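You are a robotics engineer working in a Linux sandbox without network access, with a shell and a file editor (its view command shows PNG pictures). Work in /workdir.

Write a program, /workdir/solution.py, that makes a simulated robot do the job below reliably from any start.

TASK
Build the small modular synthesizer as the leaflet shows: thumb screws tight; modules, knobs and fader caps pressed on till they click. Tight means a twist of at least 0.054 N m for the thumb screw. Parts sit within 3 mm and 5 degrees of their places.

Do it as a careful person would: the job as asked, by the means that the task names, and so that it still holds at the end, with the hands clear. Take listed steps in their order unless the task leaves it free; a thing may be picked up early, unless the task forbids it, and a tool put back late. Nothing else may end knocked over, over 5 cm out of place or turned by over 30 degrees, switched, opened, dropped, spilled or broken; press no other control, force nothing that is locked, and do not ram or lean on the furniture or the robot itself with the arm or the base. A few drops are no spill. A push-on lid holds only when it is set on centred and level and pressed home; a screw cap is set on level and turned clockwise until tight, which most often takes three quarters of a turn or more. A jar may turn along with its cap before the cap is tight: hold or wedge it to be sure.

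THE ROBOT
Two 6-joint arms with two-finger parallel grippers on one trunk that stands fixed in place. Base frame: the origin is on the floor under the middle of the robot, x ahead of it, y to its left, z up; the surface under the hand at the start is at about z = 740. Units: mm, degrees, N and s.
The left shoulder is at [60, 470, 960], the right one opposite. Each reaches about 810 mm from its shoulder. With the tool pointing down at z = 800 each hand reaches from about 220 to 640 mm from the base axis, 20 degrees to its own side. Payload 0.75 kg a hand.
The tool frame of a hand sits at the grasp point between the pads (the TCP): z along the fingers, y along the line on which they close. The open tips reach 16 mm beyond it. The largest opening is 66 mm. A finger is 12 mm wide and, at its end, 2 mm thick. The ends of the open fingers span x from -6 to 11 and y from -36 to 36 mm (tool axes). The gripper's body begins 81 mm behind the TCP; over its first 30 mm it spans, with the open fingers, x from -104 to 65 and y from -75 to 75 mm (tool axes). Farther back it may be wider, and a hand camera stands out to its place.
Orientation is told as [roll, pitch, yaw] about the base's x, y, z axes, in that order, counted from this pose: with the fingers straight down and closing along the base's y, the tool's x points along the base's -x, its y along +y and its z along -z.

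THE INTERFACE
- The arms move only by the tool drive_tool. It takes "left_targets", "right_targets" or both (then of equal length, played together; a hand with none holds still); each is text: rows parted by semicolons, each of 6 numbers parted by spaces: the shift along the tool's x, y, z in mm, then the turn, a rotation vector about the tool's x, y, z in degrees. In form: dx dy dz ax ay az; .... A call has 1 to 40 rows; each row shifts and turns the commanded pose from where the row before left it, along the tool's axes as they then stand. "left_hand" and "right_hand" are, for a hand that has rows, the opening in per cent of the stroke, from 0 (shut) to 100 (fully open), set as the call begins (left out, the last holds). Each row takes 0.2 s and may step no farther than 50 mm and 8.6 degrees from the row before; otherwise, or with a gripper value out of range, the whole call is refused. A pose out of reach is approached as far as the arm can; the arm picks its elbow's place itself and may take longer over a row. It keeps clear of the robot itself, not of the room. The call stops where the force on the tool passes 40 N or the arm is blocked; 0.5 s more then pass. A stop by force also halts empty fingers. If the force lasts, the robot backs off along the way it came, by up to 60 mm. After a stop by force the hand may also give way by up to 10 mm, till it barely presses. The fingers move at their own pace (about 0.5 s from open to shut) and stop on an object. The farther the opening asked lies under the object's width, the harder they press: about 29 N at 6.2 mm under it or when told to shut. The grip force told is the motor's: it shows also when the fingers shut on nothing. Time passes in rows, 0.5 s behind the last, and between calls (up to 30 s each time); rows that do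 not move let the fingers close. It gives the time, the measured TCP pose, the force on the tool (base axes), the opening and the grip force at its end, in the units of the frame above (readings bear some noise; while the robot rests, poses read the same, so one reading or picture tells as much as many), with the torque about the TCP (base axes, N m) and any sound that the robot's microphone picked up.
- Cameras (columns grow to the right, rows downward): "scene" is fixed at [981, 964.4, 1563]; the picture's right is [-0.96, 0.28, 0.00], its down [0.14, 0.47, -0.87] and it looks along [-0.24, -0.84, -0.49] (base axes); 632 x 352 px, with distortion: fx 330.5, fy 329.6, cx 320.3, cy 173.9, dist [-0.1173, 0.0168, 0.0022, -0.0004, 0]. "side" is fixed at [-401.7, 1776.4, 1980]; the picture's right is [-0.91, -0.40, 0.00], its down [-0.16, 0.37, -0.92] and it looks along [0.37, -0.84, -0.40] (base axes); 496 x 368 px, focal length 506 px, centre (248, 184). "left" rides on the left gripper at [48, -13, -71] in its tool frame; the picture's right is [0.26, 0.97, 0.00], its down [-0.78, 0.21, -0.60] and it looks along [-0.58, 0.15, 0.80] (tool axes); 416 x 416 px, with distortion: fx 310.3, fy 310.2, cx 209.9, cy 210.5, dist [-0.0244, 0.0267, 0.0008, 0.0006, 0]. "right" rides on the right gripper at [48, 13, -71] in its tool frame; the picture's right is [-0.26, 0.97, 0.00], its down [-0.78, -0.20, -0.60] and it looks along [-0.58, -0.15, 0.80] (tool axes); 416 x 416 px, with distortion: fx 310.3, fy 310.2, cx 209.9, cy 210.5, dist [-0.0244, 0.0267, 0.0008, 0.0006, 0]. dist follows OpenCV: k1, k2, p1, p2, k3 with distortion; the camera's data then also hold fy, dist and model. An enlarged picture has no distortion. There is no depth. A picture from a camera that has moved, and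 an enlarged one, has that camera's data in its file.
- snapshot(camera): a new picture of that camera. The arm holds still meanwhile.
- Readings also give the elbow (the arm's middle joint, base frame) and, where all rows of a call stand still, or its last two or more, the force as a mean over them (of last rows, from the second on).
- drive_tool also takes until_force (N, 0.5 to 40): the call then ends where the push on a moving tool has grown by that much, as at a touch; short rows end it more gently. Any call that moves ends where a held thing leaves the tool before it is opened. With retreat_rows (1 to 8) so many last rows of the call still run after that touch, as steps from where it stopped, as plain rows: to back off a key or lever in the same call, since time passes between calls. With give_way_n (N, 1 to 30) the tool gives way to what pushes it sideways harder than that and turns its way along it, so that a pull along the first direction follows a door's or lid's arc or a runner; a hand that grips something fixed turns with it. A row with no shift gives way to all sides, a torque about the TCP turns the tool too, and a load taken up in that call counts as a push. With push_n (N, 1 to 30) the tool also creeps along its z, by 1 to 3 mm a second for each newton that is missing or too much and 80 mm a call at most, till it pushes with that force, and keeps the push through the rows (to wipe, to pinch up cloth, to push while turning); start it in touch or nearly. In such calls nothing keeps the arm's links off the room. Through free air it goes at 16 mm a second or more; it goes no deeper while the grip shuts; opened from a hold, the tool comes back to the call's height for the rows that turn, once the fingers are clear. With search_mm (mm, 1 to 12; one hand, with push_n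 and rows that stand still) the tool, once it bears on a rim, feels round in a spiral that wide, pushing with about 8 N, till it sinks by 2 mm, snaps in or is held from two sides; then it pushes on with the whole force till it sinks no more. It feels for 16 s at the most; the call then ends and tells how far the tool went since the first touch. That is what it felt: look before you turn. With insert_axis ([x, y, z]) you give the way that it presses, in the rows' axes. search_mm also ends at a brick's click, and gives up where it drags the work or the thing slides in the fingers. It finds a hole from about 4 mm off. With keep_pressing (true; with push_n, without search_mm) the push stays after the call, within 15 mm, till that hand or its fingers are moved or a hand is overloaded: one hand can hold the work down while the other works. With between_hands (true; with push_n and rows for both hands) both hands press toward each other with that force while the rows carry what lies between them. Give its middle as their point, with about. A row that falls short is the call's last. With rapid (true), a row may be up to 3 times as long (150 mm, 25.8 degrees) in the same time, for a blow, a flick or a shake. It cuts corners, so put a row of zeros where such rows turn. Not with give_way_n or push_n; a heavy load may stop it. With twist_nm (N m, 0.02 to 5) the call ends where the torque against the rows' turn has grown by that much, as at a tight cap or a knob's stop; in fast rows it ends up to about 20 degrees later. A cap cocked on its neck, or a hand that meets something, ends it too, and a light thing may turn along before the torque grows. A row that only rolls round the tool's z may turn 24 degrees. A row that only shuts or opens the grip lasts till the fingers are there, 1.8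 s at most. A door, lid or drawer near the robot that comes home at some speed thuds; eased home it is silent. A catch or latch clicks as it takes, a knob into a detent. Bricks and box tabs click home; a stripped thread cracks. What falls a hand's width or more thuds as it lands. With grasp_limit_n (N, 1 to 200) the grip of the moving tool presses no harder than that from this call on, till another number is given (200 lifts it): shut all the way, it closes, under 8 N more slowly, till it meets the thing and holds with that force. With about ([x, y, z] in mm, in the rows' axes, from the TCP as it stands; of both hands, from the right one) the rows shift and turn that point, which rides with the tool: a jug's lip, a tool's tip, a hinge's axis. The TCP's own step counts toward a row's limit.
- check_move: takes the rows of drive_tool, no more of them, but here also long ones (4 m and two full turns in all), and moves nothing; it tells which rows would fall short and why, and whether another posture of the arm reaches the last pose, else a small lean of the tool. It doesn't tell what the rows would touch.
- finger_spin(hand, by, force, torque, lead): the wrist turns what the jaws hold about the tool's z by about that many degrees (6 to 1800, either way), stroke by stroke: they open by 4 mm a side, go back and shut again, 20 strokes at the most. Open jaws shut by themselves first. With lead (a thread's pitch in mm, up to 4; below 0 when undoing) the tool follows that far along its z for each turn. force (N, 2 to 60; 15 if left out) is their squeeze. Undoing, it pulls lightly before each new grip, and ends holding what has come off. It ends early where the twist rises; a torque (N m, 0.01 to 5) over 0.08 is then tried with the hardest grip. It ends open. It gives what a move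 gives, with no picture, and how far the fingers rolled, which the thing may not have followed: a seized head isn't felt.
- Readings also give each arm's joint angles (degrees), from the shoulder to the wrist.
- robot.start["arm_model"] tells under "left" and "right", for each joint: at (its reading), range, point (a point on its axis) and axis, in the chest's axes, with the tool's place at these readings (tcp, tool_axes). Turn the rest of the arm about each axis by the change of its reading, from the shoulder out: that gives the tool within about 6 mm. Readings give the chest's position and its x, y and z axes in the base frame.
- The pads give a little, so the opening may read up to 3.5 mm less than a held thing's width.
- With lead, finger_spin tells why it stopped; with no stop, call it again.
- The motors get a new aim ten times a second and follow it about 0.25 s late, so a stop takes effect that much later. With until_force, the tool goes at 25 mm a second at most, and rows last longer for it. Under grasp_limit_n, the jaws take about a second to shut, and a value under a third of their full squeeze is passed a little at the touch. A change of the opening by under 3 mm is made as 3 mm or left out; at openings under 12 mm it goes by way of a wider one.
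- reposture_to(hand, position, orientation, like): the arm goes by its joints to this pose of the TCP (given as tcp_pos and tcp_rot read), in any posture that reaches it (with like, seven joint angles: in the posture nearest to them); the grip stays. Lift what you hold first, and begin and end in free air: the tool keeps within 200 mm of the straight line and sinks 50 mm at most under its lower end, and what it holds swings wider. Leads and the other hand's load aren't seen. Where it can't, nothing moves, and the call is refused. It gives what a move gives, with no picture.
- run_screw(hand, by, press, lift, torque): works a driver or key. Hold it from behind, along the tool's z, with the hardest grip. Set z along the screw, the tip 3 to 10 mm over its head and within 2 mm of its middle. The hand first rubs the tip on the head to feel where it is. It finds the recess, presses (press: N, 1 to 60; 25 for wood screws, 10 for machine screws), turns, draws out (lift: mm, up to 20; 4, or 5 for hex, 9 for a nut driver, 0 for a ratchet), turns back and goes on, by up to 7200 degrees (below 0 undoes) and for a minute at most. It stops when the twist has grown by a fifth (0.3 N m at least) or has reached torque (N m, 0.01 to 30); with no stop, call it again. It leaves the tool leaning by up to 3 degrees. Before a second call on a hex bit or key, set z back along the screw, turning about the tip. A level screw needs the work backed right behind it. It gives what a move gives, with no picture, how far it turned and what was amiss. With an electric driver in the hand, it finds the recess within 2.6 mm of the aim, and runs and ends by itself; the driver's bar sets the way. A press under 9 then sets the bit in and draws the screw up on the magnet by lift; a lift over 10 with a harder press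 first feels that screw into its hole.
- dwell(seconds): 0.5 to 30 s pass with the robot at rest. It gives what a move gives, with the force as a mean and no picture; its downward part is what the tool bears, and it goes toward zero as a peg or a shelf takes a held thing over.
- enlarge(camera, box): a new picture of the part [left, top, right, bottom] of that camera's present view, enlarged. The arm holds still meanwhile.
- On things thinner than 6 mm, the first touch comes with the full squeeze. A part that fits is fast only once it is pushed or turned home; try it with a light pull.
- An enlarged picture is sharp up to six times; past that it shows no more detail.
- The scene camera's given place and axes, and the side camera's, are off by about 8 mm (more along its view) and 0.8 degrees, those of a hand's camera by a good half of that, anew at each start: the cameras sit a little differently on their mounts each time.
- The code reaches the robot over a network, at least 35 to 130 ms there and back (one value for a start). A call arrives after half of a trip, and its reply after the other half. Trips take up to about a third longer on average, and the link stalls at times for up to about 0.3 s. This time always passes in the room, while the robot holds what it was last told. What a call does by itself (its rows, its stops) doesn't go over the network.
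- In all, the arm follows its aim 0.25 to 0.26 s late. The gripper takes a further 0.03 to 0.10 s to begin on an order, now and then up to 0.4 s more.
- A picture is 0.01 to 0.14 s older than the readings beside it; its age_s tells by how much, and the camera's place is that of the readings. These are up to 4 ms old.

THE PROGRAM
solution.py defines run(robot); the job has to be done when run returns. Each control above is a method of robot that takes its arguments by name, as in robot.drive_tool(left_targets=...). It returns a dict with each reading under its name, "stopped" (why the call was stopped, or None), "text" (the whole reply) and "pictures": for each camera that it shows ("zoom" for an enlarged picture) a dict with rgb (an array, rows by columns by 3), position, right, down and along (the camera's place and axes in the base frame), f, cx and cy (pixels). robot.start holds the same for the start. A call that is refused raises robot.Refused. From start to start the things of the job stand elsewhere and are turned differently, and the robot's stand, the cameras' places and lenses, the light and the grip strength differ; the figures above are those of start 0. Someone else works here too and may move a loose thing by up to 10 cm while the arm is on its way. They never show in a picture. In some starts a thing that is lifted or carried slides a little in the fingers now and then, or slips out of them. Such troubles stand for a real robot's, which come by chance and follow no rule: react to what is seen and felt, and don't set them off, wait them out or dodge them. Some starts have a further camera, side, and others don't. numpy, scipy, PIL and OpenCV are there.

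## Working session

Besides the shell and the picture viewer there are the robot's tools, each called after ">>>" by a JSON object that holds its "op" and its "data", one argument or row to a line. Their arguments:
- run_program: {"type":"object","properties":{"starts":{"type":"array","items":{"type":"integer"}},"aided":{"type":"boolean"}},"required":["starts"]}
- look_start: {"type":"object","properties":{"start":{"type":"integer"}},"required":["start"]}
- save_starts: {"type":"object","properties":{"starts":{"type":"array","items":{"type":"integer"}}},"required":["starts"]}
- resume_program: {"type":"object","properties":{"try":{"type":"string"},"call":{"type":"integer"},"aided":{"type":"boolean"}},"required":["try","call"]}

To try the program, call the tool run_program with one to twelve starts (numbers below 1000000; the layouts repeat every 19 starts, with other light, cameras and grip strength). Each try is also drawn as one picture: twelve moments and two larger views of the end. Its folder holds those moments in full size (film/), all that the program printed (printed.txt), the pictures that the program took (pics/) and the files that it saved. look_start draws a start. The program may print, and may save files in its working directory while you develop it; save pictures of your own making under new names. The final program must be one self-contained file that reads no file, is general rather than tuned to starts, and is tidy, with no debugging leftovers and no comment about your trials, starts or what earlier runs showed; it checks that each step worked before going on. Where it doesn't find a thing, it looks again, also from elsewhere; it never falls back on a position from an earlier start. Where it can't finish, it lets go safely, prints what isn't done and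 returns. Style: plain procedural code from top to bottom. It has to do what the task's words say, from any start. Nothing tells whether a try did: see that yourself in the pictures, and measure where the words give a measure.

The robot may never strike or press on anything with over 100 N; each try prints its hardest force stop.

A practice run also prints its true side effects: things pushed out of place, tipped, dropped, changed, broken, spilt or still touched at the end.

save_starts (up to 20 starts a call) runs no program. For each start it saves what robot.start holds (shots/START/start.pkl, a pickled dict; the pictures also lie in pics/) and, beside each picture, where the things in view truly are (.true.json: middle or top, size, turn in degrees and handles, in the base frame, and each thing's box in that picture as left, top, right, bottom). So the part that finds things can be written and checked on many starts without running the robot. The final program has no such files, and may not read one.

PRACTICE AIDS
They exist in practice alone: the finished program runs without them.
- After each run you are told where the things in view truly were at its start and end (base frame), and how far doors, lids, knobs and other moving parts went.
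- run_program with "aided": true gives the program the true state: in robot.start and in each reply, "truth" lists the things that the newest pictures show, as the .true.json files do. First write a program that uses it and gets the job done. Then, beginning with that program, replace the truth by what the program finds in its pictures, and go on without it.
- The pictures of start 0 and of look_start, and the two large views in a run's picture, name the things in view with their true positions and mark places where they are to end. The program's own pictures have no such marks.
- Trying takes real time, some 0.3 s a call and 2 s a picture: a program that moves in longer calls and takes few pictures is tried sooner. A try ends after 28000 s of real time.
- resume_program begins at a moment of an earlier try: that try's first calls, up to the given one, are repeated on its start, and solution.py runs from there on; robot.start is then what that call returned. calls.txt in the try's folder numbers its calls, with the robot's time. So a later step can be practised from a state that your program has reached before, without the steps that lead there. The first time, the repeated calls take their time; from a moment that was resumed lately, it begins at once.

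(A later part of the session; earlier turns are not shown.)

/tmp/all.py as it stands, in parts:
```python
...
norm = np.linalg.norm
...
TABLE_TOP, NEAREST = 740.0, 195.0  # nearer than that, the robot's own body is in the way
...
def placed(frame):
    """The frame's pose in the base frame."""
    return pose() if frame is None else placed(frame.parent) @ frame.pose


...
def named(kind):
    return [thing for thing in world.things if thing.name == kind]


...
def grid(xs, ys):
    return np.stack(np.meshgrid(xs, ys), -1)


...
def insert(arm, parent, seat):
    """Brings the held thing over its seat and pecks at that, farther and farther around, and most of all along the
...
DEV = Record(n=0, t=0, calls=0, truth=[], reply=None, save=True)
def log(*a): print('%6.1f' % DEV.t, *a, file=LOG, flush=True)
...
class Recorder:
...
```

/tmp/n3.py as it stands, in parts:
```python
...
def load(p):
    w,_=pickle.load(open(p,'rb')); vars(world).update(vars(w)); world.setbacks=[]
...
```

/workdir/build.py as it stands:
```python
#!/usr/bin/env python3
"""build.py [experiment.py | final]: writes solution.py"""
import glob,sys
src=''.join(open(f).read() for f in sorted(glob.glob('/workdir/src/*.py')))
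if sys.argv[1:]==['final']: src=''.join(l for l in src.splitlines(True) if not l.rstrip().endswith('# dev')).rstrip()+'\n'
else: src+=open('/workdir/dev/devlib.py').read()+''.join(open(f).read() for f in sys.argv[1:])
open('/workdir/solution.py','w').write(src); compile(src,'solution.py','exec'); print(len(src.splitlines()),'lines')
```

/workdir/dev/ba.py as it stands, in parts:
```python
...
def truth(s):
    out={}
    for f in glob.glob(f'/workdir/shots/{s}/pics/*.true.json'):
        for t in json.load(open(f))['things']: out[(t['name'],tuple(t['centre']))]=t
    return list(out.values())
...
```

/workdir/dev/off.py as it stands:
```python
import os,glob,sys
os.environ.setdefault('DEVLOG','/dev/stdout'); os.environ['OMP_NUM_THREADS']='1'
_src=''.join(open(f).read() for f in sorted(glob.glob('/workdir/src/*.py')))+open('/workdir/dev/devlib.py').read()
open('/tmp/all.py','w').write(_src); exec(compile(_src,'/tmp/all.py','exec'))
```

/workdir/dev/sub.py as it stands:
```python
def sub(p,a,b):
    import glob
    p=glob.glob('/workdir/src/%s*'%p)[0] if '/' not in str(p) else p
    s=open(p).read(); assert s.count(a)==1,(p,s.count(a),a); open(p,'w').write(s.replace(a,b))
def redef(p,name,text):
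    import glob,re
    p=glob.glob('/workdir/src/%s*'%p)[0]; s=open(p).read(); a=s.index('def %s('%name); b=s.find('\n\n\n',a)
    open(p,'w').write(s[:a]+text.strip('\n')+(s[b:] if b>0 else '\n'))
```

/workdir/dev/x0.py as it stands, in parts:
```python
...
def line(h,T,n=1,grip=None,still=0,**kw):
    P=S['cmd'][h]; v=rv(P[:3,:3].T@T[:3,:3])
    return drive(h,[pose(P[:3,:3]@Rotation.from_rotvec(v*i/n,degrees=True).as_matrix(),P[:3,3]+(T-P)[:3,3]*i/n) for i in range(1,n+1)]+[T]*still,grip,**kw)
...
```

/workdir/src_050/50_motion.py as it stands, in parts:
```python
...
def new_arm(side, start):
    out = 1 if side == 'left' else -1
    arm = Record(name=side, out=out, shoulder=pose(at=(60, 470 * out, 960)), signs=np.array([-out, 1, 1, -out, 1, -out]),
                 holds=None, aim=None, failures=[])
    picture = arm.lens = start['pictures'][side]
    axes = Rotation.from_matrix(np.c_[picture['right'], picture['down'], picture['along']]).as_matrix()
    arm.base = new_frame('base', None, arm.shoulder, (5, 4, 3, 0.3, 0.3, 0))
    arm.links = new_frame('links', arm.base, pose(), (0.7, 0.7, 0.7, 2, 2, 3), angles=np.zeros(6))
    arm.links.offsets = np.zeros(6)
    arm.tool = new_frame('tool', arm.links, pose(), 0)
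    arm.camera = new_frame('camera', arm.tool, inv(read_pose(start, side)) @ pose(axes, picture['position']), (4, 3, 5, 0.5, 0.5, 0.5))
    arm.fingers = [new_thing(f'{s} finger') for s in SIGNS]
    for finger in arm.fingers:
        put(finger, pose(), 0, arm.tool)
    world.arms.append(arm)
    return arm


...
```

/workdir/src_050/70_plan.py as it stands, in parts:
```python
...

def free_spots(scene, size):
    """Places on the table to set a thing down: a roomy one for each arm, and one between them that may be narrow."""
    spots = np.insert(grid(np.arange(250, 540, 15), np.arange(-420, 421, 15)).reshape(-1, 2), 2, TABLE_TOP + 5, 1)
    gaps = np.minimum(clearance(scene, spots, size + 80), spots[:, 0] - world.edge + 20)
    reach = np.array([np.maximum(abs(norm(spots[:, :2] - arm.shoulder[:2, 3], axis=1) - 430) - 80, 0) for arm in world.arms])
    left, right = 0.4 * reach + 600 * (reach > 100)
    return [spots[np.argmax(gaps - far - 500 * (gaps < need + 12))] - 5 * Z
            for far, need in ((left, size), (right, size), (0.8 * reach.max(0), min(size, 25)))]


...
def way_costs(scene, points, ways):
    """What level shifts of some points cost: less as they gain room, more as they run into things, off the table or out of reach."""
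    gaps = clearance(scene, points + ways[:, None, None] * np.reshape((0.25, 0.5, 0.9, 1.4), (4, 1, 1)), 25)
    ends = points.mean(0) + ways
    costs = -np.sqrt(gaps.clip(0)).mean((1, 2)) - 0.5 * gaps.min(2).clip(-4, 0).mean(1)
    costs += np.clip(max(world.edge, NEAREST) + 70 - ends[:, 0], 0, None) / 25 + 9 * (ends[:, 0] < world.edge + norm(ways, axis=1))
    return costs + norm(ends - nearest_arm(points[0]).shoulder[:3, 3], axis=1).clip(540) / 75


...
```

View /tmp/a.png

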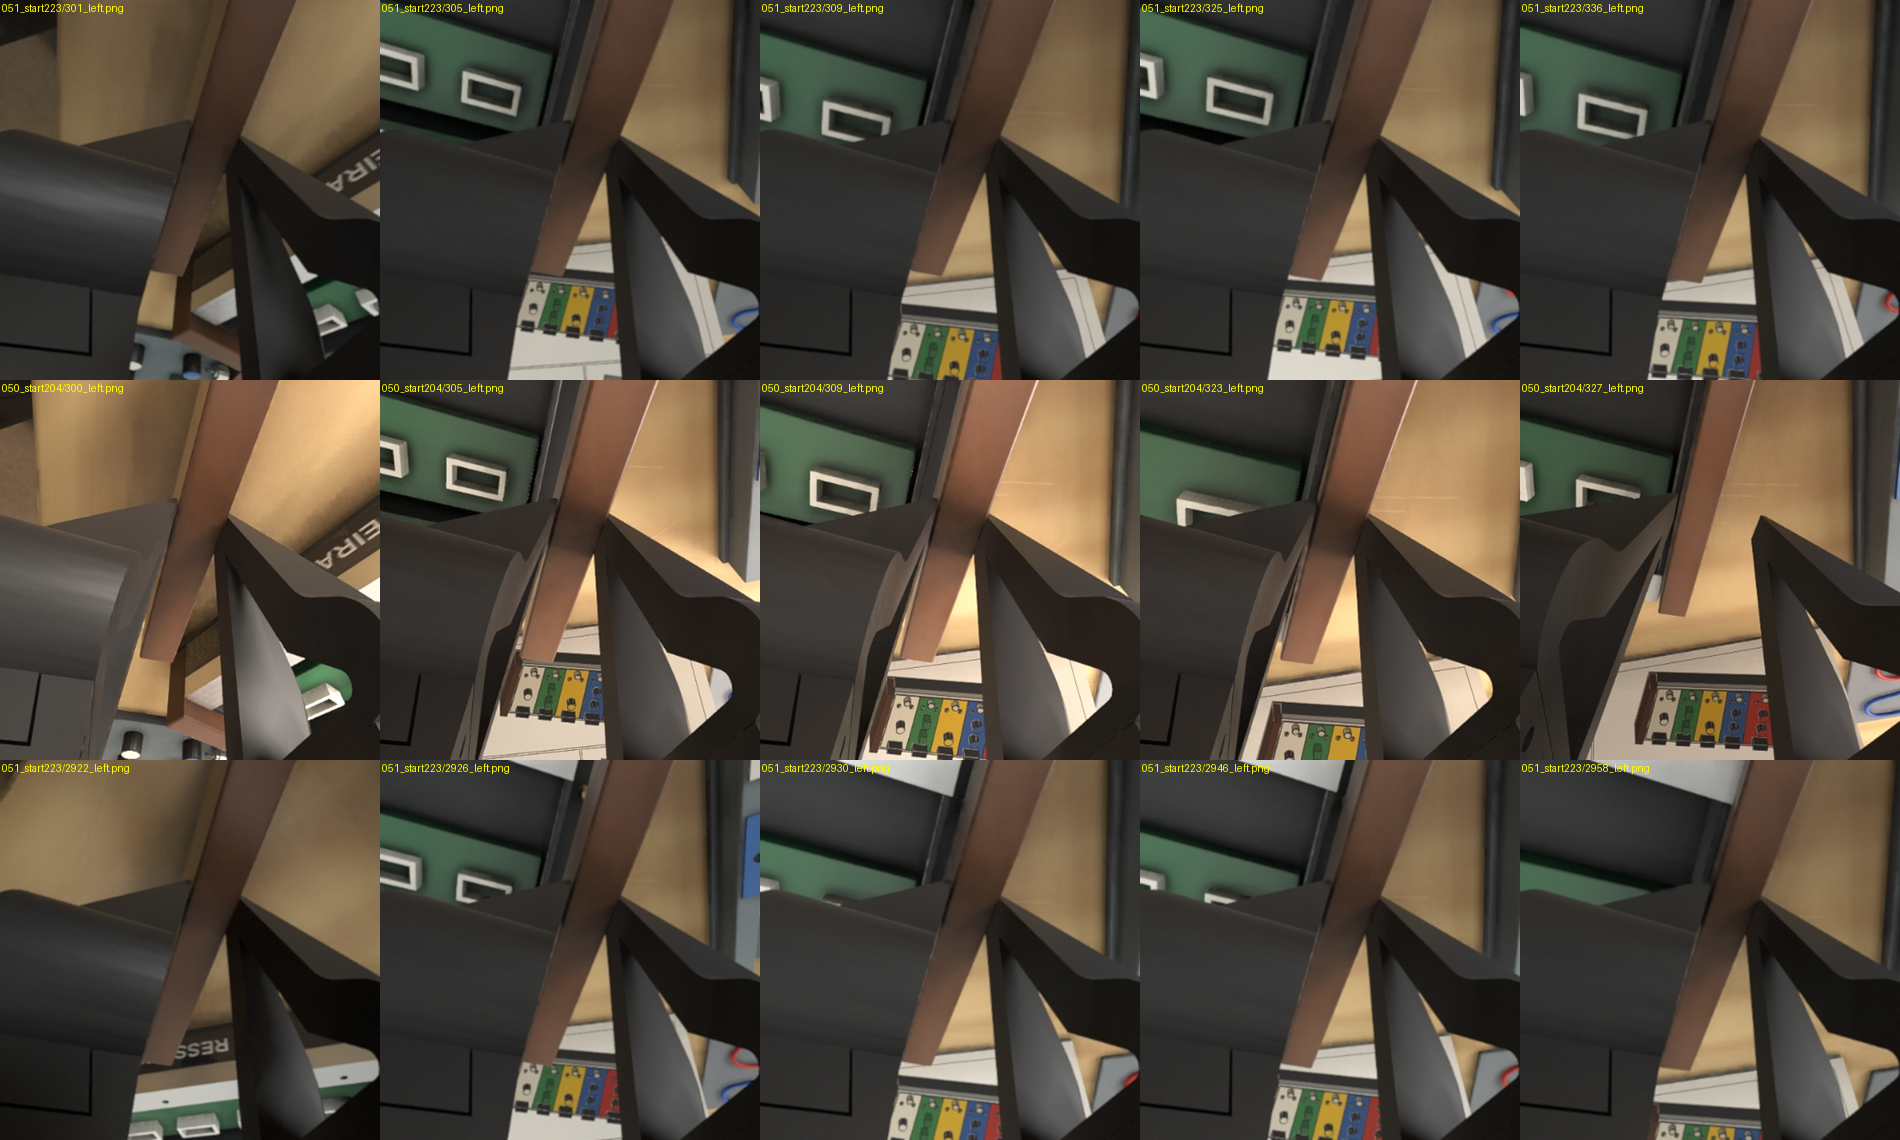

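```bash
cd /workdir; grep -n "'table'" src/20_parts.py | cut -c1-200; ls shots | tr '\n' ' '; cat > /tmp/t2.py <<'E'
import pickle,json,glob,numpy as np,cv2
ims=[]
for s in (9,10,13,17):
    d=f'/workdir/shots/{s}'; j=json.load(open(glob.glob(d+'/pics/*scene.json')[0])); im=cv2.imread(glob.glob(d+'/pics/*scene.png')[0])
    R=np.array([j['right'],j['down'],j['along']]); p=np.array(j['position'])
    xs,ys=np.meshgrid(np.arange(1000,0,-4.),np.arange(900,-900,-4.),indexing='ij'); P=np.stack([xs,ys,xs*0+740],-1).reshape(-1,3)
    K=np.array([[j['f'],0,j['cx']],[0,j.get('fy',j['f']),j['cy']],[0,0,1]]); u=cv2.projectPoints((P-p)@R.T,np.zeros(3),np.zeros(3),K,np.array(j.get('dist',[0]*5),float))[0].reshape(*xs.shape,2).astype(np.float32)
    o=cv2.resize(cv2.remap(im,u[...,0],u[...,1],1),None,fx=2,fy=2)
    for y in range(-800,900,200): cv2.line(o,((900-y)//2,0),((900-y)//2,500),(0,255,255),1); cv2.putText(o,str(y),((900-y)//2,15),0,.5,(0,255,255))
    cv2.putText(o,'start %d'%s,(5,480),0,.7,(0,0,255),2); ims.append(o)
cv2.imwrite('/tmp/a.png',np.vstack([np.hstack(ims[:2]),np.hstack(ims[2:])]))
E
python3 /tmp/t2.py
```

```text
67:    'table': shape([box('table', (-1000, 2000), (-1500, 1500), (-40, 0), None)]),
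0 1 10 11 12 13 14 15 16 161 164 165 17 18 19 2 3 4 5 6 7 8 9 
```

View /tmp/a.png

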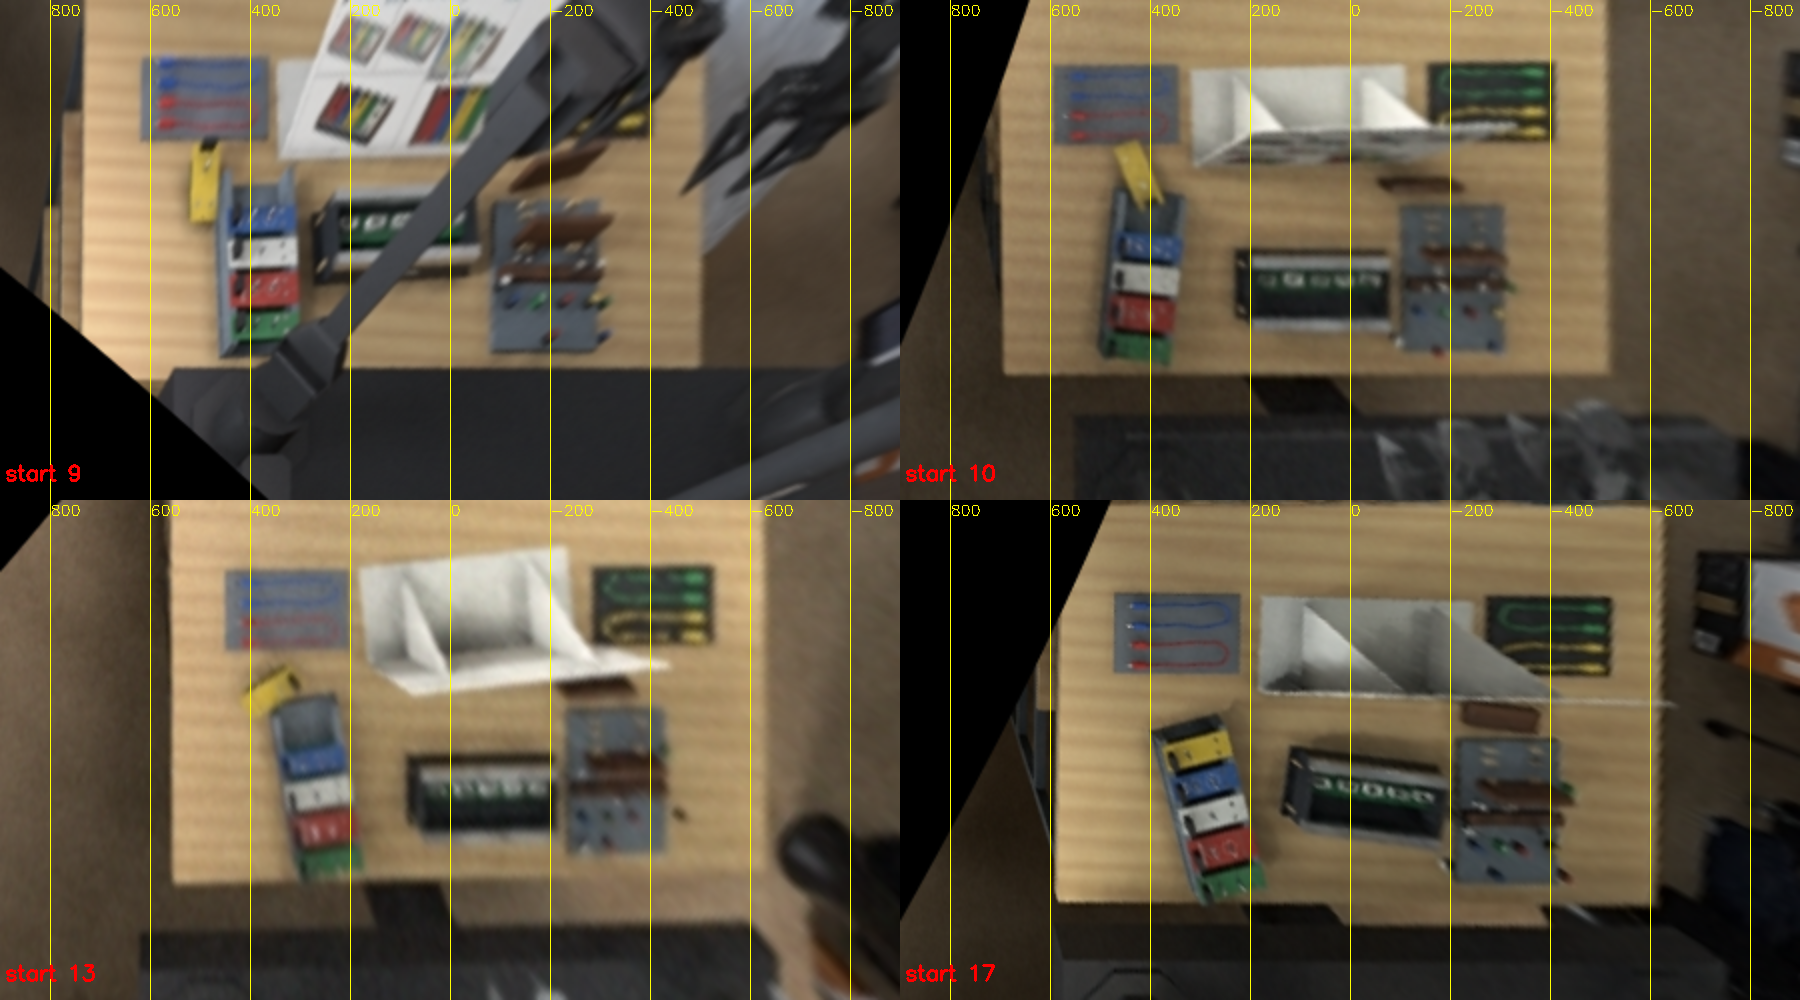

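```bash
cd /workdir && python3 - <<'E'
exec(open('dev/sub.py').read())
sub('70','''def free_spots(scene, size):''','''def table_middle():
    """The y of the table's middle, where the leaflet stands."""
    return placed(named('leaflet')[0])[1, 3]


def free_spots(scene, size):''')
sub('70',"    spots = np.insert(grid(np.arange(250, 540, 15), np.arange(-420, 421, 15)).reshape(-1, 2), 2, TABLE_TOP + 5, 1)\n",
"    ys = table_middle() + np.arange(-480, 481, 15)\n"
"    spots = np.insert(grid(np.arange(250, 540, 15), ys[(abs(ys) < 421) | (size < 30)]).reshape(-1, 2), 2, TABLE_TOP + 5, 1)\n")
sub('70',"    return costs + norm(ends - nearest_arm","    costs += np.clip(abs(ends[:, 1] - table_middle()) - 480, 0, None) / 15\n    return costs + norm(ends - nearest_arm")
E
python3 /tmp/t1.py 2>&1 | grep -v "^[01] \|leaflet\|holder"; cat dev/anyrest.py; cat dev/full.py
```

```text
case [317.6 -45.5 739.9] yaw -77.9 tilt 0.1
board [ 343.9 -314.2  739.9] yaw -2.0 tilt 0.1
case [384.  -38.6 740. ] yaw -50.0 tilt 0.0 [436. -66. 796.]
spots [array([445., 139., 740.]), array([ 520., -506.,  740.]), array([250., -41., 740.])]
   plan cost 8.5 checks 68 r [ 436. -495.  748.] l40 > r [ 520. -506.  749.] l50 > r [ 520. -506.  749.] l40 > r [ 520. -506.  748.] l50 > r [ 520. -506.  748.] l0 > r [408. -89. 796.] l0
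-50 (436, -495) True 1s
case [391.3 -35.8 740. ] yaw -58.0 tilt 0.0 [439. -70. 796.]
spots [array([460., 154., 740.]), array([ 520., -506.,  740.]), array([250., -11., 740.])]
   plan cost 8.5 checks 57 r [ 436. -495.  748.] l40 > r [ 520. -506.  749.] l50 > r [ 520. -506.  749.] l40 > r [ 520. -506.  748.] l50 > r [ 520. -506.  748.] l0 > r [408. -89. 796.] l0
-58 (436, -495) True 1s
exec(open('/workdir/dev/off.py').read())
costs_=[]
def log_plan(thing,ends,cost,checks): costs_.append((cost,len(ends)//2))
rng=np.random.default_rng(int(sys.argv[1]))
for run in sys.argv[2:]:
  for tag,step in (('s9',9),('s12',12),('s12',18)):
    try: w,_=pickle.load(open('/workdir/runs/%s/cp_%s.pkl'%(run,tag),'rb'))
    except OSError: continue
    vars(world).update(vars(w)); world.setbacks=[]
    kind,seat=leaflet_steps()[step]; t=[x for x in named(kind) if x.seat is None][0]; p0=placed(t)[:3,3]; goal=placed(world.case)@seat
    sc=scenery(surroundings([t])); out=[]
    for r,(R,h,_) in enumerate(RESTS[t.family][1:]):
        if kind=='screw' and r==0: continue
        for n in range(3):
            while True:
                p=p0+[*rng.normal(0,60,2),0]; p[2]=800; p[2]=ground(sc,p)+h
                T=pose(about(2,rng.uniform(0,360))@R,p)
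                if p[0]>max(world.edge,190)+12 and clearance(sc,apply(T,t.shape['marks'][:,:3])+Z).min()>0.3: break
            put(t,T,.5); costs_.clear(); t0=time.time(); c=plan(t,goal)
            gap=clearance(scenery(surroundings([t,world.table])),p+2*Z+about(2,ANY)[:,:,0]*0).min()
            out.append('%d:%s'%(r,'%.0f/%d'%costs_[0] if c else 'NO(%d,%d,%d)'%tuple(p)))
    print(run[-3:],kind,' '.join(out),flush=True)
_run = run
def run(robot):
    import traceback
    try: _run(Recorder(robot))
    except Exception: log('CRASH', traceback.format_exc()); raise
```

```bash
cd /workdir && python3 - <<'E'
exec(open('dev/sub.py').read())
sub('70',"    ys = table_middle() + np.arange(-480, 481, 15)\n"
"    spots = np.insert(grid(np.arange(250, 540, 15), ys[(abs(ys) < 421) | (size < 30)]).reshape(-1, 2), 2, TABLE_TOP + 5, 1)\n",
"    ys = [y for y in range(-510, 511, 15) if abs(y - table_middle()) < 490 and (size < 30 or abs(y) <= 420)]\n"
"    spots = np.insert(grid(np.arange(250, 540, 15), ys).reshape(-1, 2), 2, TABLE_TOP + 5, 1)\n")
import glob
best={}
for d in sorted(glob.glob('runs/*/cp_survey.pkl')): r=d.split('/')[1]; best[int(r.split('start')[1])%19]=r
open('/tmp/runs19','w').write(' '.join(best[k] for k in sorted(best))); print(len(best),list(best.values()))
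E
cat > dev/short.py <<'E'
class TimeUp(BaseException): pass
_install = install
def install(kind, seat):
    if kind != 'cheek' or DEV.t > 800: raise TimeUp
    _install(kind, seat)
def bring_case_near(for_modules): raise TimeUp
_run = run
def run(robot):
    try: _run(Recorder(robot))
    except TimeUp: print('TIME UP')
E
(nice python3 dev/dry.py $(cat /tmp/runs19) > /tmp/dry_new.txt 2>&1 &) ; sleep 3; cp -r src /tmp/src_new; cp src_050/70_plan.py src/; python3 build.py dev/short.py; cp /tmp/src_new/70_plan.py src/
```

```text
19 ['049_start190', '049_start197', '048_start188', '049_start194', '049_start199', '048_start186', '049_start192', '049_start200', '031_start87', '049_start202', '048_start184', '041_start149', '031_start94', '049_start191', '049_start193', '049_start195', '049_start196', '049_start198', '041_start147']
2385 lines
```

>>> {"op": "run_program", "data": {
  "starts": [223],
  "aided": true
}}

```text
start 223: the program ran to its end; ended at 580 s after 465 calls; force stops 0; side effects: none; picture: runs/052_start223/film.png
truly, at the start (base frame, mm): small synthesizer case middle [399.0, -8.0, 762.0], turned -116.0 degrees; walnut cheek middle [438.0, -305.0, 772.0], turned 0.0 degrees; walnut cheek middle [556.0, -353.0, 769.0], turned -128.0 degrees; oscillator module middle [327.0, 267.0, 773.0], turned 6.0 degrees; filter module middle [459.0, 281.0, 773.0], turned 6.0 degrees; envelope module middle [597.0, 352.0, 759.0], turned 147.0 degrees; mixer module middle [258.0, 259.0, 773.0], turned 6.0 degrees; output module middle [395.0, 274.0, 773.0], turned 6.0 degrees; thumb screw middle [404.0, -271.0, 755.0], turned -110.0 degrees; thumb screw middle [375.0, -269.0, 763.0], turned -90.0 degrees; thumb screw middle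 [403.0, -223.0, 755.0], turned -19.0 degrees; thumb screw middle [375.0, -377.0, 763.0], turned -90.0 degrees; knob board middle [380.0, -305.0, 750.0], turned -90.0 degrees; module holder middle [392.0, 274.0, 757.0], turned 6.0 degrees; synthesizer leaflet middle [707.0, -12.0, 873.0], turned -91.0 degrees; yellow plug middle [671.0, -466.0, 751.0], turned 0.0 degrees
truly, at the end (base frame, mm): small synthesizer case middle [399.0, -8.0, 762.0], turned -116.0 degrees; walnut cheek middle [337.0, -134.0, 771.0], turned -116.0 degrees; walnut cheek middle [461.0, 118.0, 771.0], turned 64.0 degrees; oscillator module middle [327.0, 267.0, 773.0], turned 6.0 degrees; filter module middle [459.0, 281.0, 773.0], turned 6.0 degrees; envelope module middle [597.0, 352.0, 759.0], turned 147.0 degrees; mixer module middle [258.0, 259.0, 773.0], turned 6.0 degrees; output module middle [395.0, 274.0, 773.0], turned 6.0 degrees; thumb screw middle [404.0, -271.0, 755.0], turned -110.0 degrees; thumb screw middle [375.0, -269.0, 763.0], turned -90.0 degrees; thumb screw middle [375.0, -377.0, 763.0], turned -90.0 degrees; red topped knob middle [320.0, -330.0, 757.0], turned -90.0 degrees; yellow topped knob middle [320.0, -380.0, 757.0], turned -90.0 degrees; module holder middle [392.0, 274.0, 757.0], turned 6.0 degrees; knob board middle [380.0, -305.0, 750.0], turned -90.0 degrees; synthesizer leaflet middle [707.0, -12.0, 873.0], turned -91.0 degrees
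Mishap: the cheek doesn't go in
TIME UP
```

```bash
cd /workdir && cp final_050.py solution.py; L=runs/052_start223/log.txt; grep -n "fingers\|STEP\|MISHAP" $L | cut -c1-150; awk '/STEP 1 cheek/{f=1} f' $L | grep -v "   \. \|  rel " | cut -c1-200 | sed 's/-1_finger/L/g; s/1_finger/R/g' | head -90
```

```text
14:  20.4 fingers left 396666669999232329934112 [ 44.73 -17.28 -74.93]
77: 122.9 fingers right 444449999993999934455222 [ 47.38  14.87 -73.3 ]
193: 279.2 STEP 0 cheek
265: 335.7 STEP 1 cheek
511: 512.5 MISHAP the cheek doesn't go in
530: 527.9 STEP 1 cheek
603: 579.9 STEP 2 red module
 335.7 STEP 1 cheek
 335.7 plan cheek [ 549.2 -362.   768.2] yaw -128.0 tilt 6.0 cost 2.1 checks 8 r [ 549. -362.  768.] lean 6/-4 op 13 > r [250.   0. 763.] lean 0/0 op 13 > l [250.   0. 763.] lean 0/0 op 13 > l [459. 1
 341.8 REFIT cheek False 0.72 [0. 0. 0. 0. 0. 0.]
 341.8 view 99 watch L:0.06 R:0.57 L:0.06 R:0.53 board:0.80 cheek:0.42
 341.8        cheek [ 548.4 -362.2  768. ] yaw -128.0 tilt 6.0 in tool [-4.2  -1.68 56.49] [ 0.02  0.01 -1.  ]
 352.2 GRIP cheek 15.1 16 [ 0.37  0.02 -0.4 ]
 352.2 view 100 watch L:0.06 R:0.57 L:0.06 R:0.53 board:0.86 cheek:0.55
 352.2        cheek [ 548.9 -363.1  768.1] yaw -127.2 tilt 5.0 in tool [-1.12 -0.11 15.14] [ 0.04  0.01 -1.  ]
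 358.9 view 101 watch L:0.06 R:0.57 L:0.06 R:0.53 case:0.97 red_module:0.85 green_module:0.88 holder:0.87 cheek:1.00
 358.9        cheek [252.8  -0.8 788.2] yaw -0.8 tilt 2.9 in tool [-0.45  0.35 15.52] [ 0.01 -0.03 -1.  ]
 363.9 LAID [ 0.04  0.25 -1.13  0.51  0.28  0.15]
 368.2 view 102 watch L:0.06 R:0.57 L:0.06 R:0.53 case:0.98 red_module:0.82 green_module:0.80 white_module:0.68 holder:0.76 cheek:0.85
 368.2        cheek [250.4   0.9 761.3] yaw 0.4 tilt 1.1 in tool [-3.36  0.97 57.77] [ 0.01 -0.05 -1.  ]
 368.2 plan cheek [250.4   0.9 763.9] yaw 0.4 tilt 1.1 cost 0.1 checks 6 l [250.   1. 764.] lean 1/-1 op 13 > l [459. 111. 771.] lean 0/-0 op 13
 376.8 REFIT cheek False 0.81 [0. 0. 0. 0. 0. 0.]
 376.8 view 103 watch L:0.06 R:0.57 L:0.06 R:0.53 case:0.88 board:0.93 cheek:0.01 red_knob:1.00 blue_knob:0.84 white_knob:0.88 cap:1.00 screw:0.54
 376.8        cheek [250.2   0.4 763.8] yaw -179.8 tilt 1.2 in tool [-10.45   4.89  44.77] [ 0.04 -0.   -1.  ]
 388.1 GRIP cheek 15.1 16 [ 0.44 -0.68  0.98]
 388.1 view 104 watch L:0.06 R:0.57 L:0.06 R:0.53 case:0.91 cheek:0.64 blue_knob:1.00
 388.1        cheek [249.9   0.2 763.5] yaw 179.9 tilt 1.4 in tool [-1.31 -0.16 14.2 ] [ 0.04  0.01 -1.  ]
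 393.1 view 105 watch L:0.06 R:0.57 L:0.06 R:0.53 case:0.80 holder:0.98 cheek:0.85
 393.1        cheek [463.3 116.5 819.8] yaw -117.3 tilt 1.7 in tool [-1.66 -0.54 14.68] [ 0.06  0.03 -1.  ]
 396.1 view 106 watch L:0.06 R:0.57 L:0.06 R:0.53 case:0.83 holder:0.95 cheek:0.87
 396.1        cheek [460.9 112.5 796.8] yaw -117.1 tilt 2.7 in tool [-1.64 -1.09 15.15] [ 0.06  0.07 -1.  ]
 402.9 PECK cheek [0. 0. 0.] [ 0.15  0.77 17.    1.43 -0.73  0.01] [-6.  6. 10.]
 407.3 view 107 watch L:0.06 R:0.57 L:0.06 R:0.53 case:0.83 holder:1.00 cheek:0.83
 407.3        cheek [462.5 111.6 801.4] yaw -117.0 tilt 3.4 in tool [-2.13 -1.42 15.42] [ 0.09  0.09 -0.99]
 412.2 PECK cheek [0. 0. 0.] [-0.11  0.3  17.25  0.71 -1.26  0.03] [-12.  10.   8.]
 416.6 view 108 watch L:0.06 R:0.57 L:0.06 R:0.53 case:0.81 holder:0.98 cheek:0.87
 416.6        cheek [463.1 113.5 801.1] yaw -117.2 tilt 2.5 in tool [-2.56 -1.67 15.57] [ 0.1   0.1  -0.99]
 422.4 PECK cheek [0. 0. 0.] [ 0.08  1.02 16.44  0.68 -1.67  0.02] [ 8. -7.  8.]
 426.8 view 109 watch L:0.06 R:0.57 L:0.06 R:0.53 case:0.78 holder:1.00 cheek:0.86
 426.8        cheek [463.1 115.  801.8] yaw -116.9 tilt 3.4 in tool [-3.35 -1.89 15.59] [ 0.14  0.11 -0.98]
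 436.6 PECK cheek [ 0.01 -2.04  0.  ] [ 0.25 -2.57 16.06  1.34 -0.48  0.05] [ 6. -8. 14.]
 440.9 view 110 watch L:0.06 R:0.57 L:0.06 R:0.53 case:0.79 holder:1.00 cheek:0.81
 440.9        cheek [463.3 112.2 801.1] yaw -116.9 tilt 2.9 in tool [-4.05 -2.08 15.58] [ 0.17  0.13 -0.98]
 450.7 PECK cheek [0.62 1.83 0.  ] [ 1.38  1.66 15.83  1.21  0.04 -0.1 ] [ 7. -8. 13.]
 455.1 view 111 watch L:0.06 R:0.57 L:0.06 R:0.53 case:0.70 holder:0.98 cheek:0.83
 455.1        cheek [462.5 114.6 795.4] yaw -117.0 tilt 2.0 in tool [-4.82 -2.3  15.47] [ 0.2   0.14 -0.97]
 462.8 PECK cheek [-1.1  -0.48  0.  ] [-1.15  1.76 15.79  1.84 -2.25  0.18] [ 13. -11.  12.]
 467.0 REFIT case False 0.86 [0. 0. 0. 0. 0. 0.]
 467.0 view 112 watch L:0.06 R:0.57 L:0.06 R:0.53 case:0.32 blue_module:1.00 holder:0.97 cheek:0.87
 467.0        cheek [462.5 113.8 799.2] yaw -117.3 tilt 2.6 in tool [-5.38 -2.42 15.4 ] [ 0.22  0.14 -0.96]
 475.0 PECK cheek [ 1.1  -1.52  0.  ] [ 1.75 -1.48 15.71  1.45  0.03 -0.18] [ 10. -11.  10.]
 479.0 view 113 watch L:0.06 R:0.57 L:0.06 R:0.53 case:0.68 blue_module:1.00 holder:1.00 cheek:0.86
 479.0        cheek [462.9 114.8 799.3] yaw -117.3 tilt 2.7 in tool [-6.01 -2.53 15.31] [ 0.25  0.15 -0.96]
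 485.8 PECK cheek [-0.5   3.19  0.  ] [-0.59  2.87 15.63  1.63 -1.59  0.02] [ 13. -13.   9.]
 490.0 REFIT case False 0.79 [0. 0. 0. 0. 0. 0.]
 490.0 view 114 watch L:0.06 R:0.57 L:0.06 R:0.53 case:0.47 blue_module:1.00 holder:0.96 cheek:0.81
 490.0        cheek [459.7 115.7 792.6] yaw -117.2 tilt 1.6 in tool [-6.52 -2.64 15.19] [ 0.27  0.16 -0.95]
 496.6 PECK cheek [-0.51 -3.52  0.  ] [ 0.07 -2.33 15.72  1.49 -1.2  -0.06] [ 0. -1. 16.]
 501.0 REFIT case False 0.77 [0. 0. 0. 0. 0. 0.]
 501.0 view 115 watch L:0.06 R:0.57 L:0.06 R:0.53 case:0.51 blue_module:1.00 holder:0.98 cheek:0.78
 501.0        cheek [461.1 116.1 793.3] yaw -117.6 tilt 2.2 in tool [-6.92 -2.76 15.03] [ 0.29  0.16 -0.94]
 511.6 PECK cheek [1.44 2.05 0.  ] [ 1.06  2.66 15.7   2.   -1.28 -0.  ] [-5.  5. 12.]
 512.5 MISHAP the cheek doesn't go in
 518.2 view 116 watch L:0.06 R:0.57 L:0.06 R:0.53 case:0.96 holder:1.00 cheek:0.60
 518.2        cheek [267.6  92.8 790.4] yaw -149.2 tilt 1.6 in tool [-6.59 -2.48 14.78] [ 0.27  0.15 -0.95]
 523.3 LAID [-0.9   1.38 -2.38 -0.96  0.46  0.23]
 527.0 view 117 watch L:0.06 R:0.57 L:0.06 R:0.53 case:0.93 holder:1.00 cheek:0.85
 527.0        cheek [267.6  93.2 761.3] yaw -149.2 tilt 2.5 in tool [-20.42  -5.32  58.56] [ 0.26  0.17 -0.95]
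 527.9 STEP 1 cheek
 529.3 view 118 look L:0.06 R:0.57 L:0.06 R:0.53 case:0.91 red_module:0.91 green_module:0.93 holder:0.86
 531.9 view 119 look L:0.06 R:0.57 L:0.06 R:0.53 case:0.93 green_module:0.94 holder:1.00
 531.9 fits cheek s0.96 a0.25 [268.  93. 763.] tilt 1 hz 24 hx -149 | s0.76 a0.24 [268.  93. 763.] tilt 180 hz -164 hx 31
 531.9 holes 24.0 0
 531.9 holes -156.0 -0.29
 531.9 plan cheek [268.   92.9 763.1] yaw -149.3 tilt 0.7 cost 0.1 checks 6 l [268.  93. 763.] lean 1/-1 op 13 > l [459. 112. 771.] lean 0/0 op 13
 537.9 view 121 watch L:0.06 R:0.57 L:0.06 R:0.53 case:0.98 board:0.88 cheek:0.93
 537.9        cheek [268.6  92.6 762.7] yaw -149.0 tilt 0.9 in tool [-2.29 -0.7  58.07] [-0.    0.01 -1.  ]
 546.9 GRIP cheek 15.1 16 [-0.09 -0.33  1.37]
 546.9 view 122 watch L:0.06 R:0.57 L:0.06 R:0.53 case:0.95 cheek:0.75
 546.9        cheek [269.1  92.7 762.7] yaw -149.7 tilt 1.8 in tool [-0.56 -0.06 13.7 ] [ 0.02  0.01 -1.  ]
 551.2 view 123 watch L:0.06 R:0.57 L:0.06 R:0.53 case:0.85 holder:0.98 cheek:0.87
 551.2        cheek [461.9 116.  820.5] yaw -116.9 tilt 1.5 in tool [-0.69 -0.49 14.22] [ 0.03  0.04 -1.  ]
 554.4 view 124 watch L:0.06 R:0.57 L:0.06 R:0.53 case:0.79 holder:0.97 cheek:0.87
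 554.4        cheek [458.5 114.  793.6] yaw -117.2 tilt 2.0 in tool [-0.62 -0.89 14.67] [ 0.03  0.07 -1.  ]
 565.2 PECK cheek [0. 0. 0.] [ 0.63  0.52  5.39  0.92 -0.62 -0.15] [-0. -1.  8.]
 565.2 view 125 watch L:0.06 R:0.57 L:0.06 R:0.53 case:0.79 cheek:1.00
 565.2        cheek [458.3 110.1 776.1] yaw -117.4 tilt 3.0 in tool [-0.95 -1.4  15.01] [ 0.04  0.1  -0.99]
 569.2 view 126 watch L:0.06 R:0.57 L:0.06 R:0.53 case:0.86 holder:0.92 cheek:0.73
 569.2        cheek [458.7 111.3 770.7] yaw -116.7 tilt 0.1 in tool [-2.52 -5.92 61.39] [ 0.02  0.07 -1.  ]
 569.2 LEFT cheek [ 0.19  0.36 -0.43  0.11 -0.09  0.24] False
 570.8 view 127 watch L:0.06 R:0.57 L:0.06 R:0.53 case:0.90 holder:1.00 cheek:1.00
 570.8        case [394.7 -14.1 740. ] yaw -116.9 tilt 0.1 in tool [   4.28 -141.23   97.84] [-0.01 -0.   -1.  ]
 577.4 PRESSED False left [-0.77 -0.22 -0.28] [ 4.03 -3.13 14.25]
 579.9 CHECKPOINT s2 call 465
 579.9 STEP 2 red module
```

```bash
cd /workdir; python3 - <<'E'
import glob,re,numpy as np
out=[]
for f in sorted(glob.glob('runs/04[1-9]_*/log.txt')+glob.glob('runs/03[0-4]_*/log.txt')):
    seq=None
    for l in open(f):
        if 'GRIP cheek' in l: seq=[]
        elif seq is not None:
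            m=re.search(r'cheek \[.*in tool \[(.*?)\] \[(.*?)\]',l)
            if m: v=np.array(m[2].split(),float); seq.append('%d'%round(100*v[1]))
            elif 'PECK cheek' in l: seq.append('P')
            elif 'LEFT cheek' in l or 'MISHAP' in l or 'LAID' in l:
                if 'P' in seq: out.append((f[5:17],seq,'LEFT' in l))
                seq=None
n=np.array([s.count('P') for _,s,_ in out]); r=np.array([abs(int(s[s.index('P')-1])) for _,s,_ in out])
print(len(out),'first peck',(n==1).mean())
for lo,hi in((0,1),(2,2),(3,4),(5,99)): m=(r>=lo)&(r<=hi); print(lo,hi,m.sum(),(n[m]==1).mean().round(2),n[m].mean().round(2))
for f,s,ok in out:
    if s.count('P')>2 or abs(int(s[s.index('P')-1]))>3: print(f,' '.join(s),ok)
E
cat /tmp/dry_new.txt | cut -c1-230
```

```text
110 first peck 0.6636363636363637
0 1 66 0.76 1.86
2 2 15 0.73 1.6
3 4 23 0.48 3.22
5 99 6 0.17 6.33
031_start76/ 1 -3 -3 P -3 P -3 P -3 P -3 P -3 P -3 0 True
031_start81/ -2 -7 -8 P -8 P -8 P -8 P -8 P -8 P -9 P -9 P -9 -8 True
031_start81/ 1 4 4 P 7 4 True
031_start84/ 1 4 4 P 2 3 True
031_start85/ 0 0 0 P -1 P -1 P -2 P -2 P -3 P -4 P -2 P 0 4 True
031_start87/ -2 -2 -3 P -3 P -4 P -4 P -4 P -5 P -5 P -5 P -5 -5 True
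031_start89/ 2 4 5 P 5 5 True
032_start104 0 -2 -6 P -6 P -6 P -6 P -6 P -5 -11 True
032_start104 2 5 5 P 6 P 8 7 True
032_start105 2 0 -1 P -1 P -1 P -2 P -2 P -2 P -3 P -3 P -3 P -3 P -3 P False
032_start108 0 1 2 P 2 P 2 P 2 P 1 2 True
032_start109 1 3 4 P 6 P 7 8 True
032_start110 1 2 2 P 2 P 3 P 3 P 5 6 True
032_start112 -2 -2 -5 P -6 P -7 P -7 P -7 P -11 P -11 P -12 P -12 P -11 P -11 P False
032_start95/ 0 -2 -4 P -6 P -6 P -7 P -8 P -9 P -7 P -7 P -7 P -7 P -7 P -9 -11 True
032_start97/ -1 0 1 P 1 P 1 P 1 3 True
041_start134 -1 -3 -3 P -4 P -4 P -4 P -4 P -5 P -5 P -5 P -5 P -5 P -6 P -5 -3 True
041_start149 0 -2 -1 P -1 P 0 P -1 -1 True
048_start161 0 -2 -3 P -8 P -10 P -10 P -10 P -9 P -8 P -8 P -7 P -6 P -6 P False
048_start172 3 2 1 P 0 P -1 P -2 P -2 P -3 -5 True
048_start188 2 4 6 P 8 P 10 P 10 P 11 P 10 P 12 P 12 P 12 P 11 P 12 P False
049_start191 1 3 4 P 2 4 True
049_start193 2 3 3 P 2 P 2 P 2 1 True
049_start194 1 0 0 P -1 P -1 P -2 P -2 P -2 P -2 P -2 P -2 P -2 P -3 P False
049_start195 0 0 -1 P -2 P -3 P -4 P -5 P -7 -9 True
049_start196 0 -2 -3 P -5 P -6 P -7 -9 True
049_start197 -1 -1 -1 P -1 P -1 P -1 P -1 P -2 P -2 P -2 P -2 P -2 P -2 P False
049_start200 -2 -5 -4 P -6 P -5 -9 True
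049_start200 1 2 2 P 3 P 5 P 7 6 True
049_start190 L 0 ch:0r ch:2rl [W 2/2 322,100,-90] mo:0l mo:0l mo:0l mo:0l mo:0l [W 6/3 350,25,-58] sc:0r sc:0r sc:13rsrr sc:10rrr sc:11rrr kn:1r kn:0r kn:0r kn:0r kn:0r kn:0r ca:0r ca:5rr 21s
049_start191 L 1 ch:0r ch:5rl [W 4/2 365,70,-90] mo:0l mo:0l mo:0l mo:0l mo:1l [W 9/9 407,55,-90] sc:4r sc:1r sc:0r sc:10rrr sc:12rsrr kn:2rl kn:2rl kn:2rl kn:2r kn:1r kn:9rrr ca:0r ca:6rr 25s
049_start192 L 2 ch:1r ch:3rl [W 3/2 339,70,-90] mo:0l mo:0l mo:0l mo:0l mo:1l [W 8/8 381,25,-90] sc:3r sc:1r sc:8rrr sc:8rr sc:10rsrr kn:2rl kn:2rl kn:2rl kn:1r kn:1r kn:0r ca:0r ca:4rr 17s
049_start193 L 3 ch:0r ch:2rl [W 3/2 308,40,-90] mo:0l mo:0l mo:0l mo:0l mo:1l [W 5/4 364,-20,-90] sc:1r sc:8rrr sc:10rsrr sc:X9rrr sc:X!!screw [ 397.7 -331.8  755.8] yaw 149.9 tilt 90.0 kn:1r kn:1r kn:0r kn:0r kn:0r kn:0r ca:0r c
049_start194 L 4 ch:0r ch:2rl [W 5/2 294,-5,-82] mo:0l mo:0l mo:0l mo:0l mo:2l [W 2/2 406,-80,-50] sc:0r sc:0r sc:0r sc:0r sc:0r kn:0r kn:5rr kn:0r kn:0r kn:0r kn:0r ca:0r ca:12r 35s
049_start195 L 5 ch:1r ch:2rl [W 2/1 323,100,-90] mo:0l mo:0l mo:1l mo:0l mo:0l [W 9/9 365,85,-82] sc:5r sc:2r sc:1r sc:0r sc:0r kn:2rl kn:2rl kn:2rl kn:2rl kn:2r kn:0r ca:1r ca:0r 12s
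049_start196 L 6 ch:0r ch:2rl [W 2/1 350,115,-90] mo:0l mo:0l mo:0l mo:0l mo:0l [W 8/8 336,85,-82] sc:5r sc:1r sc:0r sc:10rrr sc:7rr kn:3rl kn:3rl kn:3l kn:2r kn:1r kn:0r ca:0r ca:7rrr 25s
049_start197 L 7 ch:0r ch:10rll [W 2/2 294,85,-90] mo:0l mo:0l mo:4l mo:0l mo:0l [W 6/3 378,10,-50] sc:0r sc:0r sc:0r sc:14rrr sc:8rrr kn:1r kn:0r kn:0r kn:9rrl kn:0r kn:0r ca:0r ca:9rlll 36s
049_start198 L 8 ch:0r ch:2rl [W 2/1 322,85,-98] mo:0l mo:0l mo:0l mo:0l mo:0l [W 7/4 350,40,-82] sc:2r sc:9rrr sc:10rsrr sc:7rr sc:8rr kn:2rl kn:2rl kn:1r kn:1r kn:0r kn:0r ca:0r ca:6rrr 21s
049_start199 L 9 ch:4r ch:5rl [W 1/1 392,160,-90] mo:0l mo:0l mo:0l mo:0l mo:0l [W 9/9 392,160,-90] sc:6rl sc:6rl sc:X13rr sc:X10rr sc:X!!screw [434.  -90.5 755.7] yaw -159.5 tilt 90.0 kn:2rl kn:2rl kn:1l kn:2rl kn:2rl kn:1l ca:2r
049_start200 L 10 ch:0r ch:7rl [W 1/1 408,175,-90] mo:0l mo:0l mo:0l mo:0l mo:0l [W 9/9 408,175,-90] sc:3l sc:5l sc:6r sc:10rr sc:X!!screw [ 446.6 -223.   755.7] yaw 160.0 tilt 90.0 kn:1l kn:2rl kn:1l kn:2rl kn:2rl kn:0l ca:2rl ca
031_start87 L 11 ch:0r ch:10rrl [W 2/1 351,130,-90] mo:0l mo:0l mo:0l mo:0l mo:0l [W 7/7 351,85,-74] sc:2r sc:1r sc:10rsrr sc:7rr sc:9rrr kn:2rl kn:2rl kn:2rl kn:6rr kn:1r kn:0r ca:5rr ca:6rrr 24s
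049_start202 L 12 ch:0r ch:2rl [W 2/2 336,115,-90] mo:0l mo:0l mo:0l mo:0l mo:0l [W 6/4 336,25,-82] sc:1r sc:0r sc:10rrr sc:6rr sc:8rrr kn:3r kn:1r kn:1r kn:0r kn:0r kn:7rrr ca:0r ca:6rrr 18s
048_start184 L 13 ch:0r ch:3rl [W 9/2 333,-5,-82] mo:0l mo:0l mo:2l mo:1l mo:3l [W 2/2 417,-80,-66] sc:0r sc:6rr sc:22rrr sc:7rr sc:X!!screw [ 402.4 -438.3  755.8] yaw -11.5 tilt 90.0 kn:0r kn:0r kn:0r kn:5rr kn:0r kn:0r ca:14rlll
041_start147 L 14 ch:0r ch:2rl [W 4/2 266,10,-90] mo:0l mo:0l mo:0l mo:0l mo:1l [W 4/2 392,-35,-50] sc:0r sc:0r sc:10rsrr sc:8rrr sc:9rrr kn:0r kn:0r kn:0r kn:0r kn:0r kn:0r ca:0r ca:0r 27s
048_start186 L 15 ch:0r ch:6rl [W 43/2 343,-65,-90] mo:0l mo:0l mo:2l mo:5l mo:14lr [W 4/4 385,-80,-90] sc:0r sc:0r sc:8rrr sc:12rsrrr sc:11rrr kn:1r kn:0r kn:0r kn:0r kn:0r kn:0r ca:0r ca:9r 29s
041_start149 L 16 ch:0r ch:4rl [W 5/2 328,25,-90] mo:0l mo:0l mo:0l mo:0l mo:2l [W 5/4 384,-5,-82] sc:1r sc:0r sc:8rrr sc:8rrr sc:7rr kn:1r kn:1r kn:0r kn:0r kn:0r kn:0r ca:0r ca:7rrr 24s
048_start188 L 17 ch:0r ch:11rll [W 4/2 294,25,-82] mo:0l mo:0l mo:0l mo:0l mo:2l [W 4/2 378,-35,-50] sc:6rr sc:8rrr sc:6rr sc:10rsrr sc:10rsrr kn:0r kn:0r kn:0r kn:0r kn:0r kn:4rr ca:0r ca:9rrr 39s
031_start94 L 18 ch:1r ch:2rl [W 2/2 339,100,-90] mo:0l mo:0l mo:1l mo:0l mo:0l [W 8/8 381,85,-82] sc:5r sc:2r sc:0r sc:0r sc:8rrr kn:2rl kn:2rl kn:2rl kn:6rrl kn:1r kn:0r ca:7rrr ca:7rrr 20s
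```

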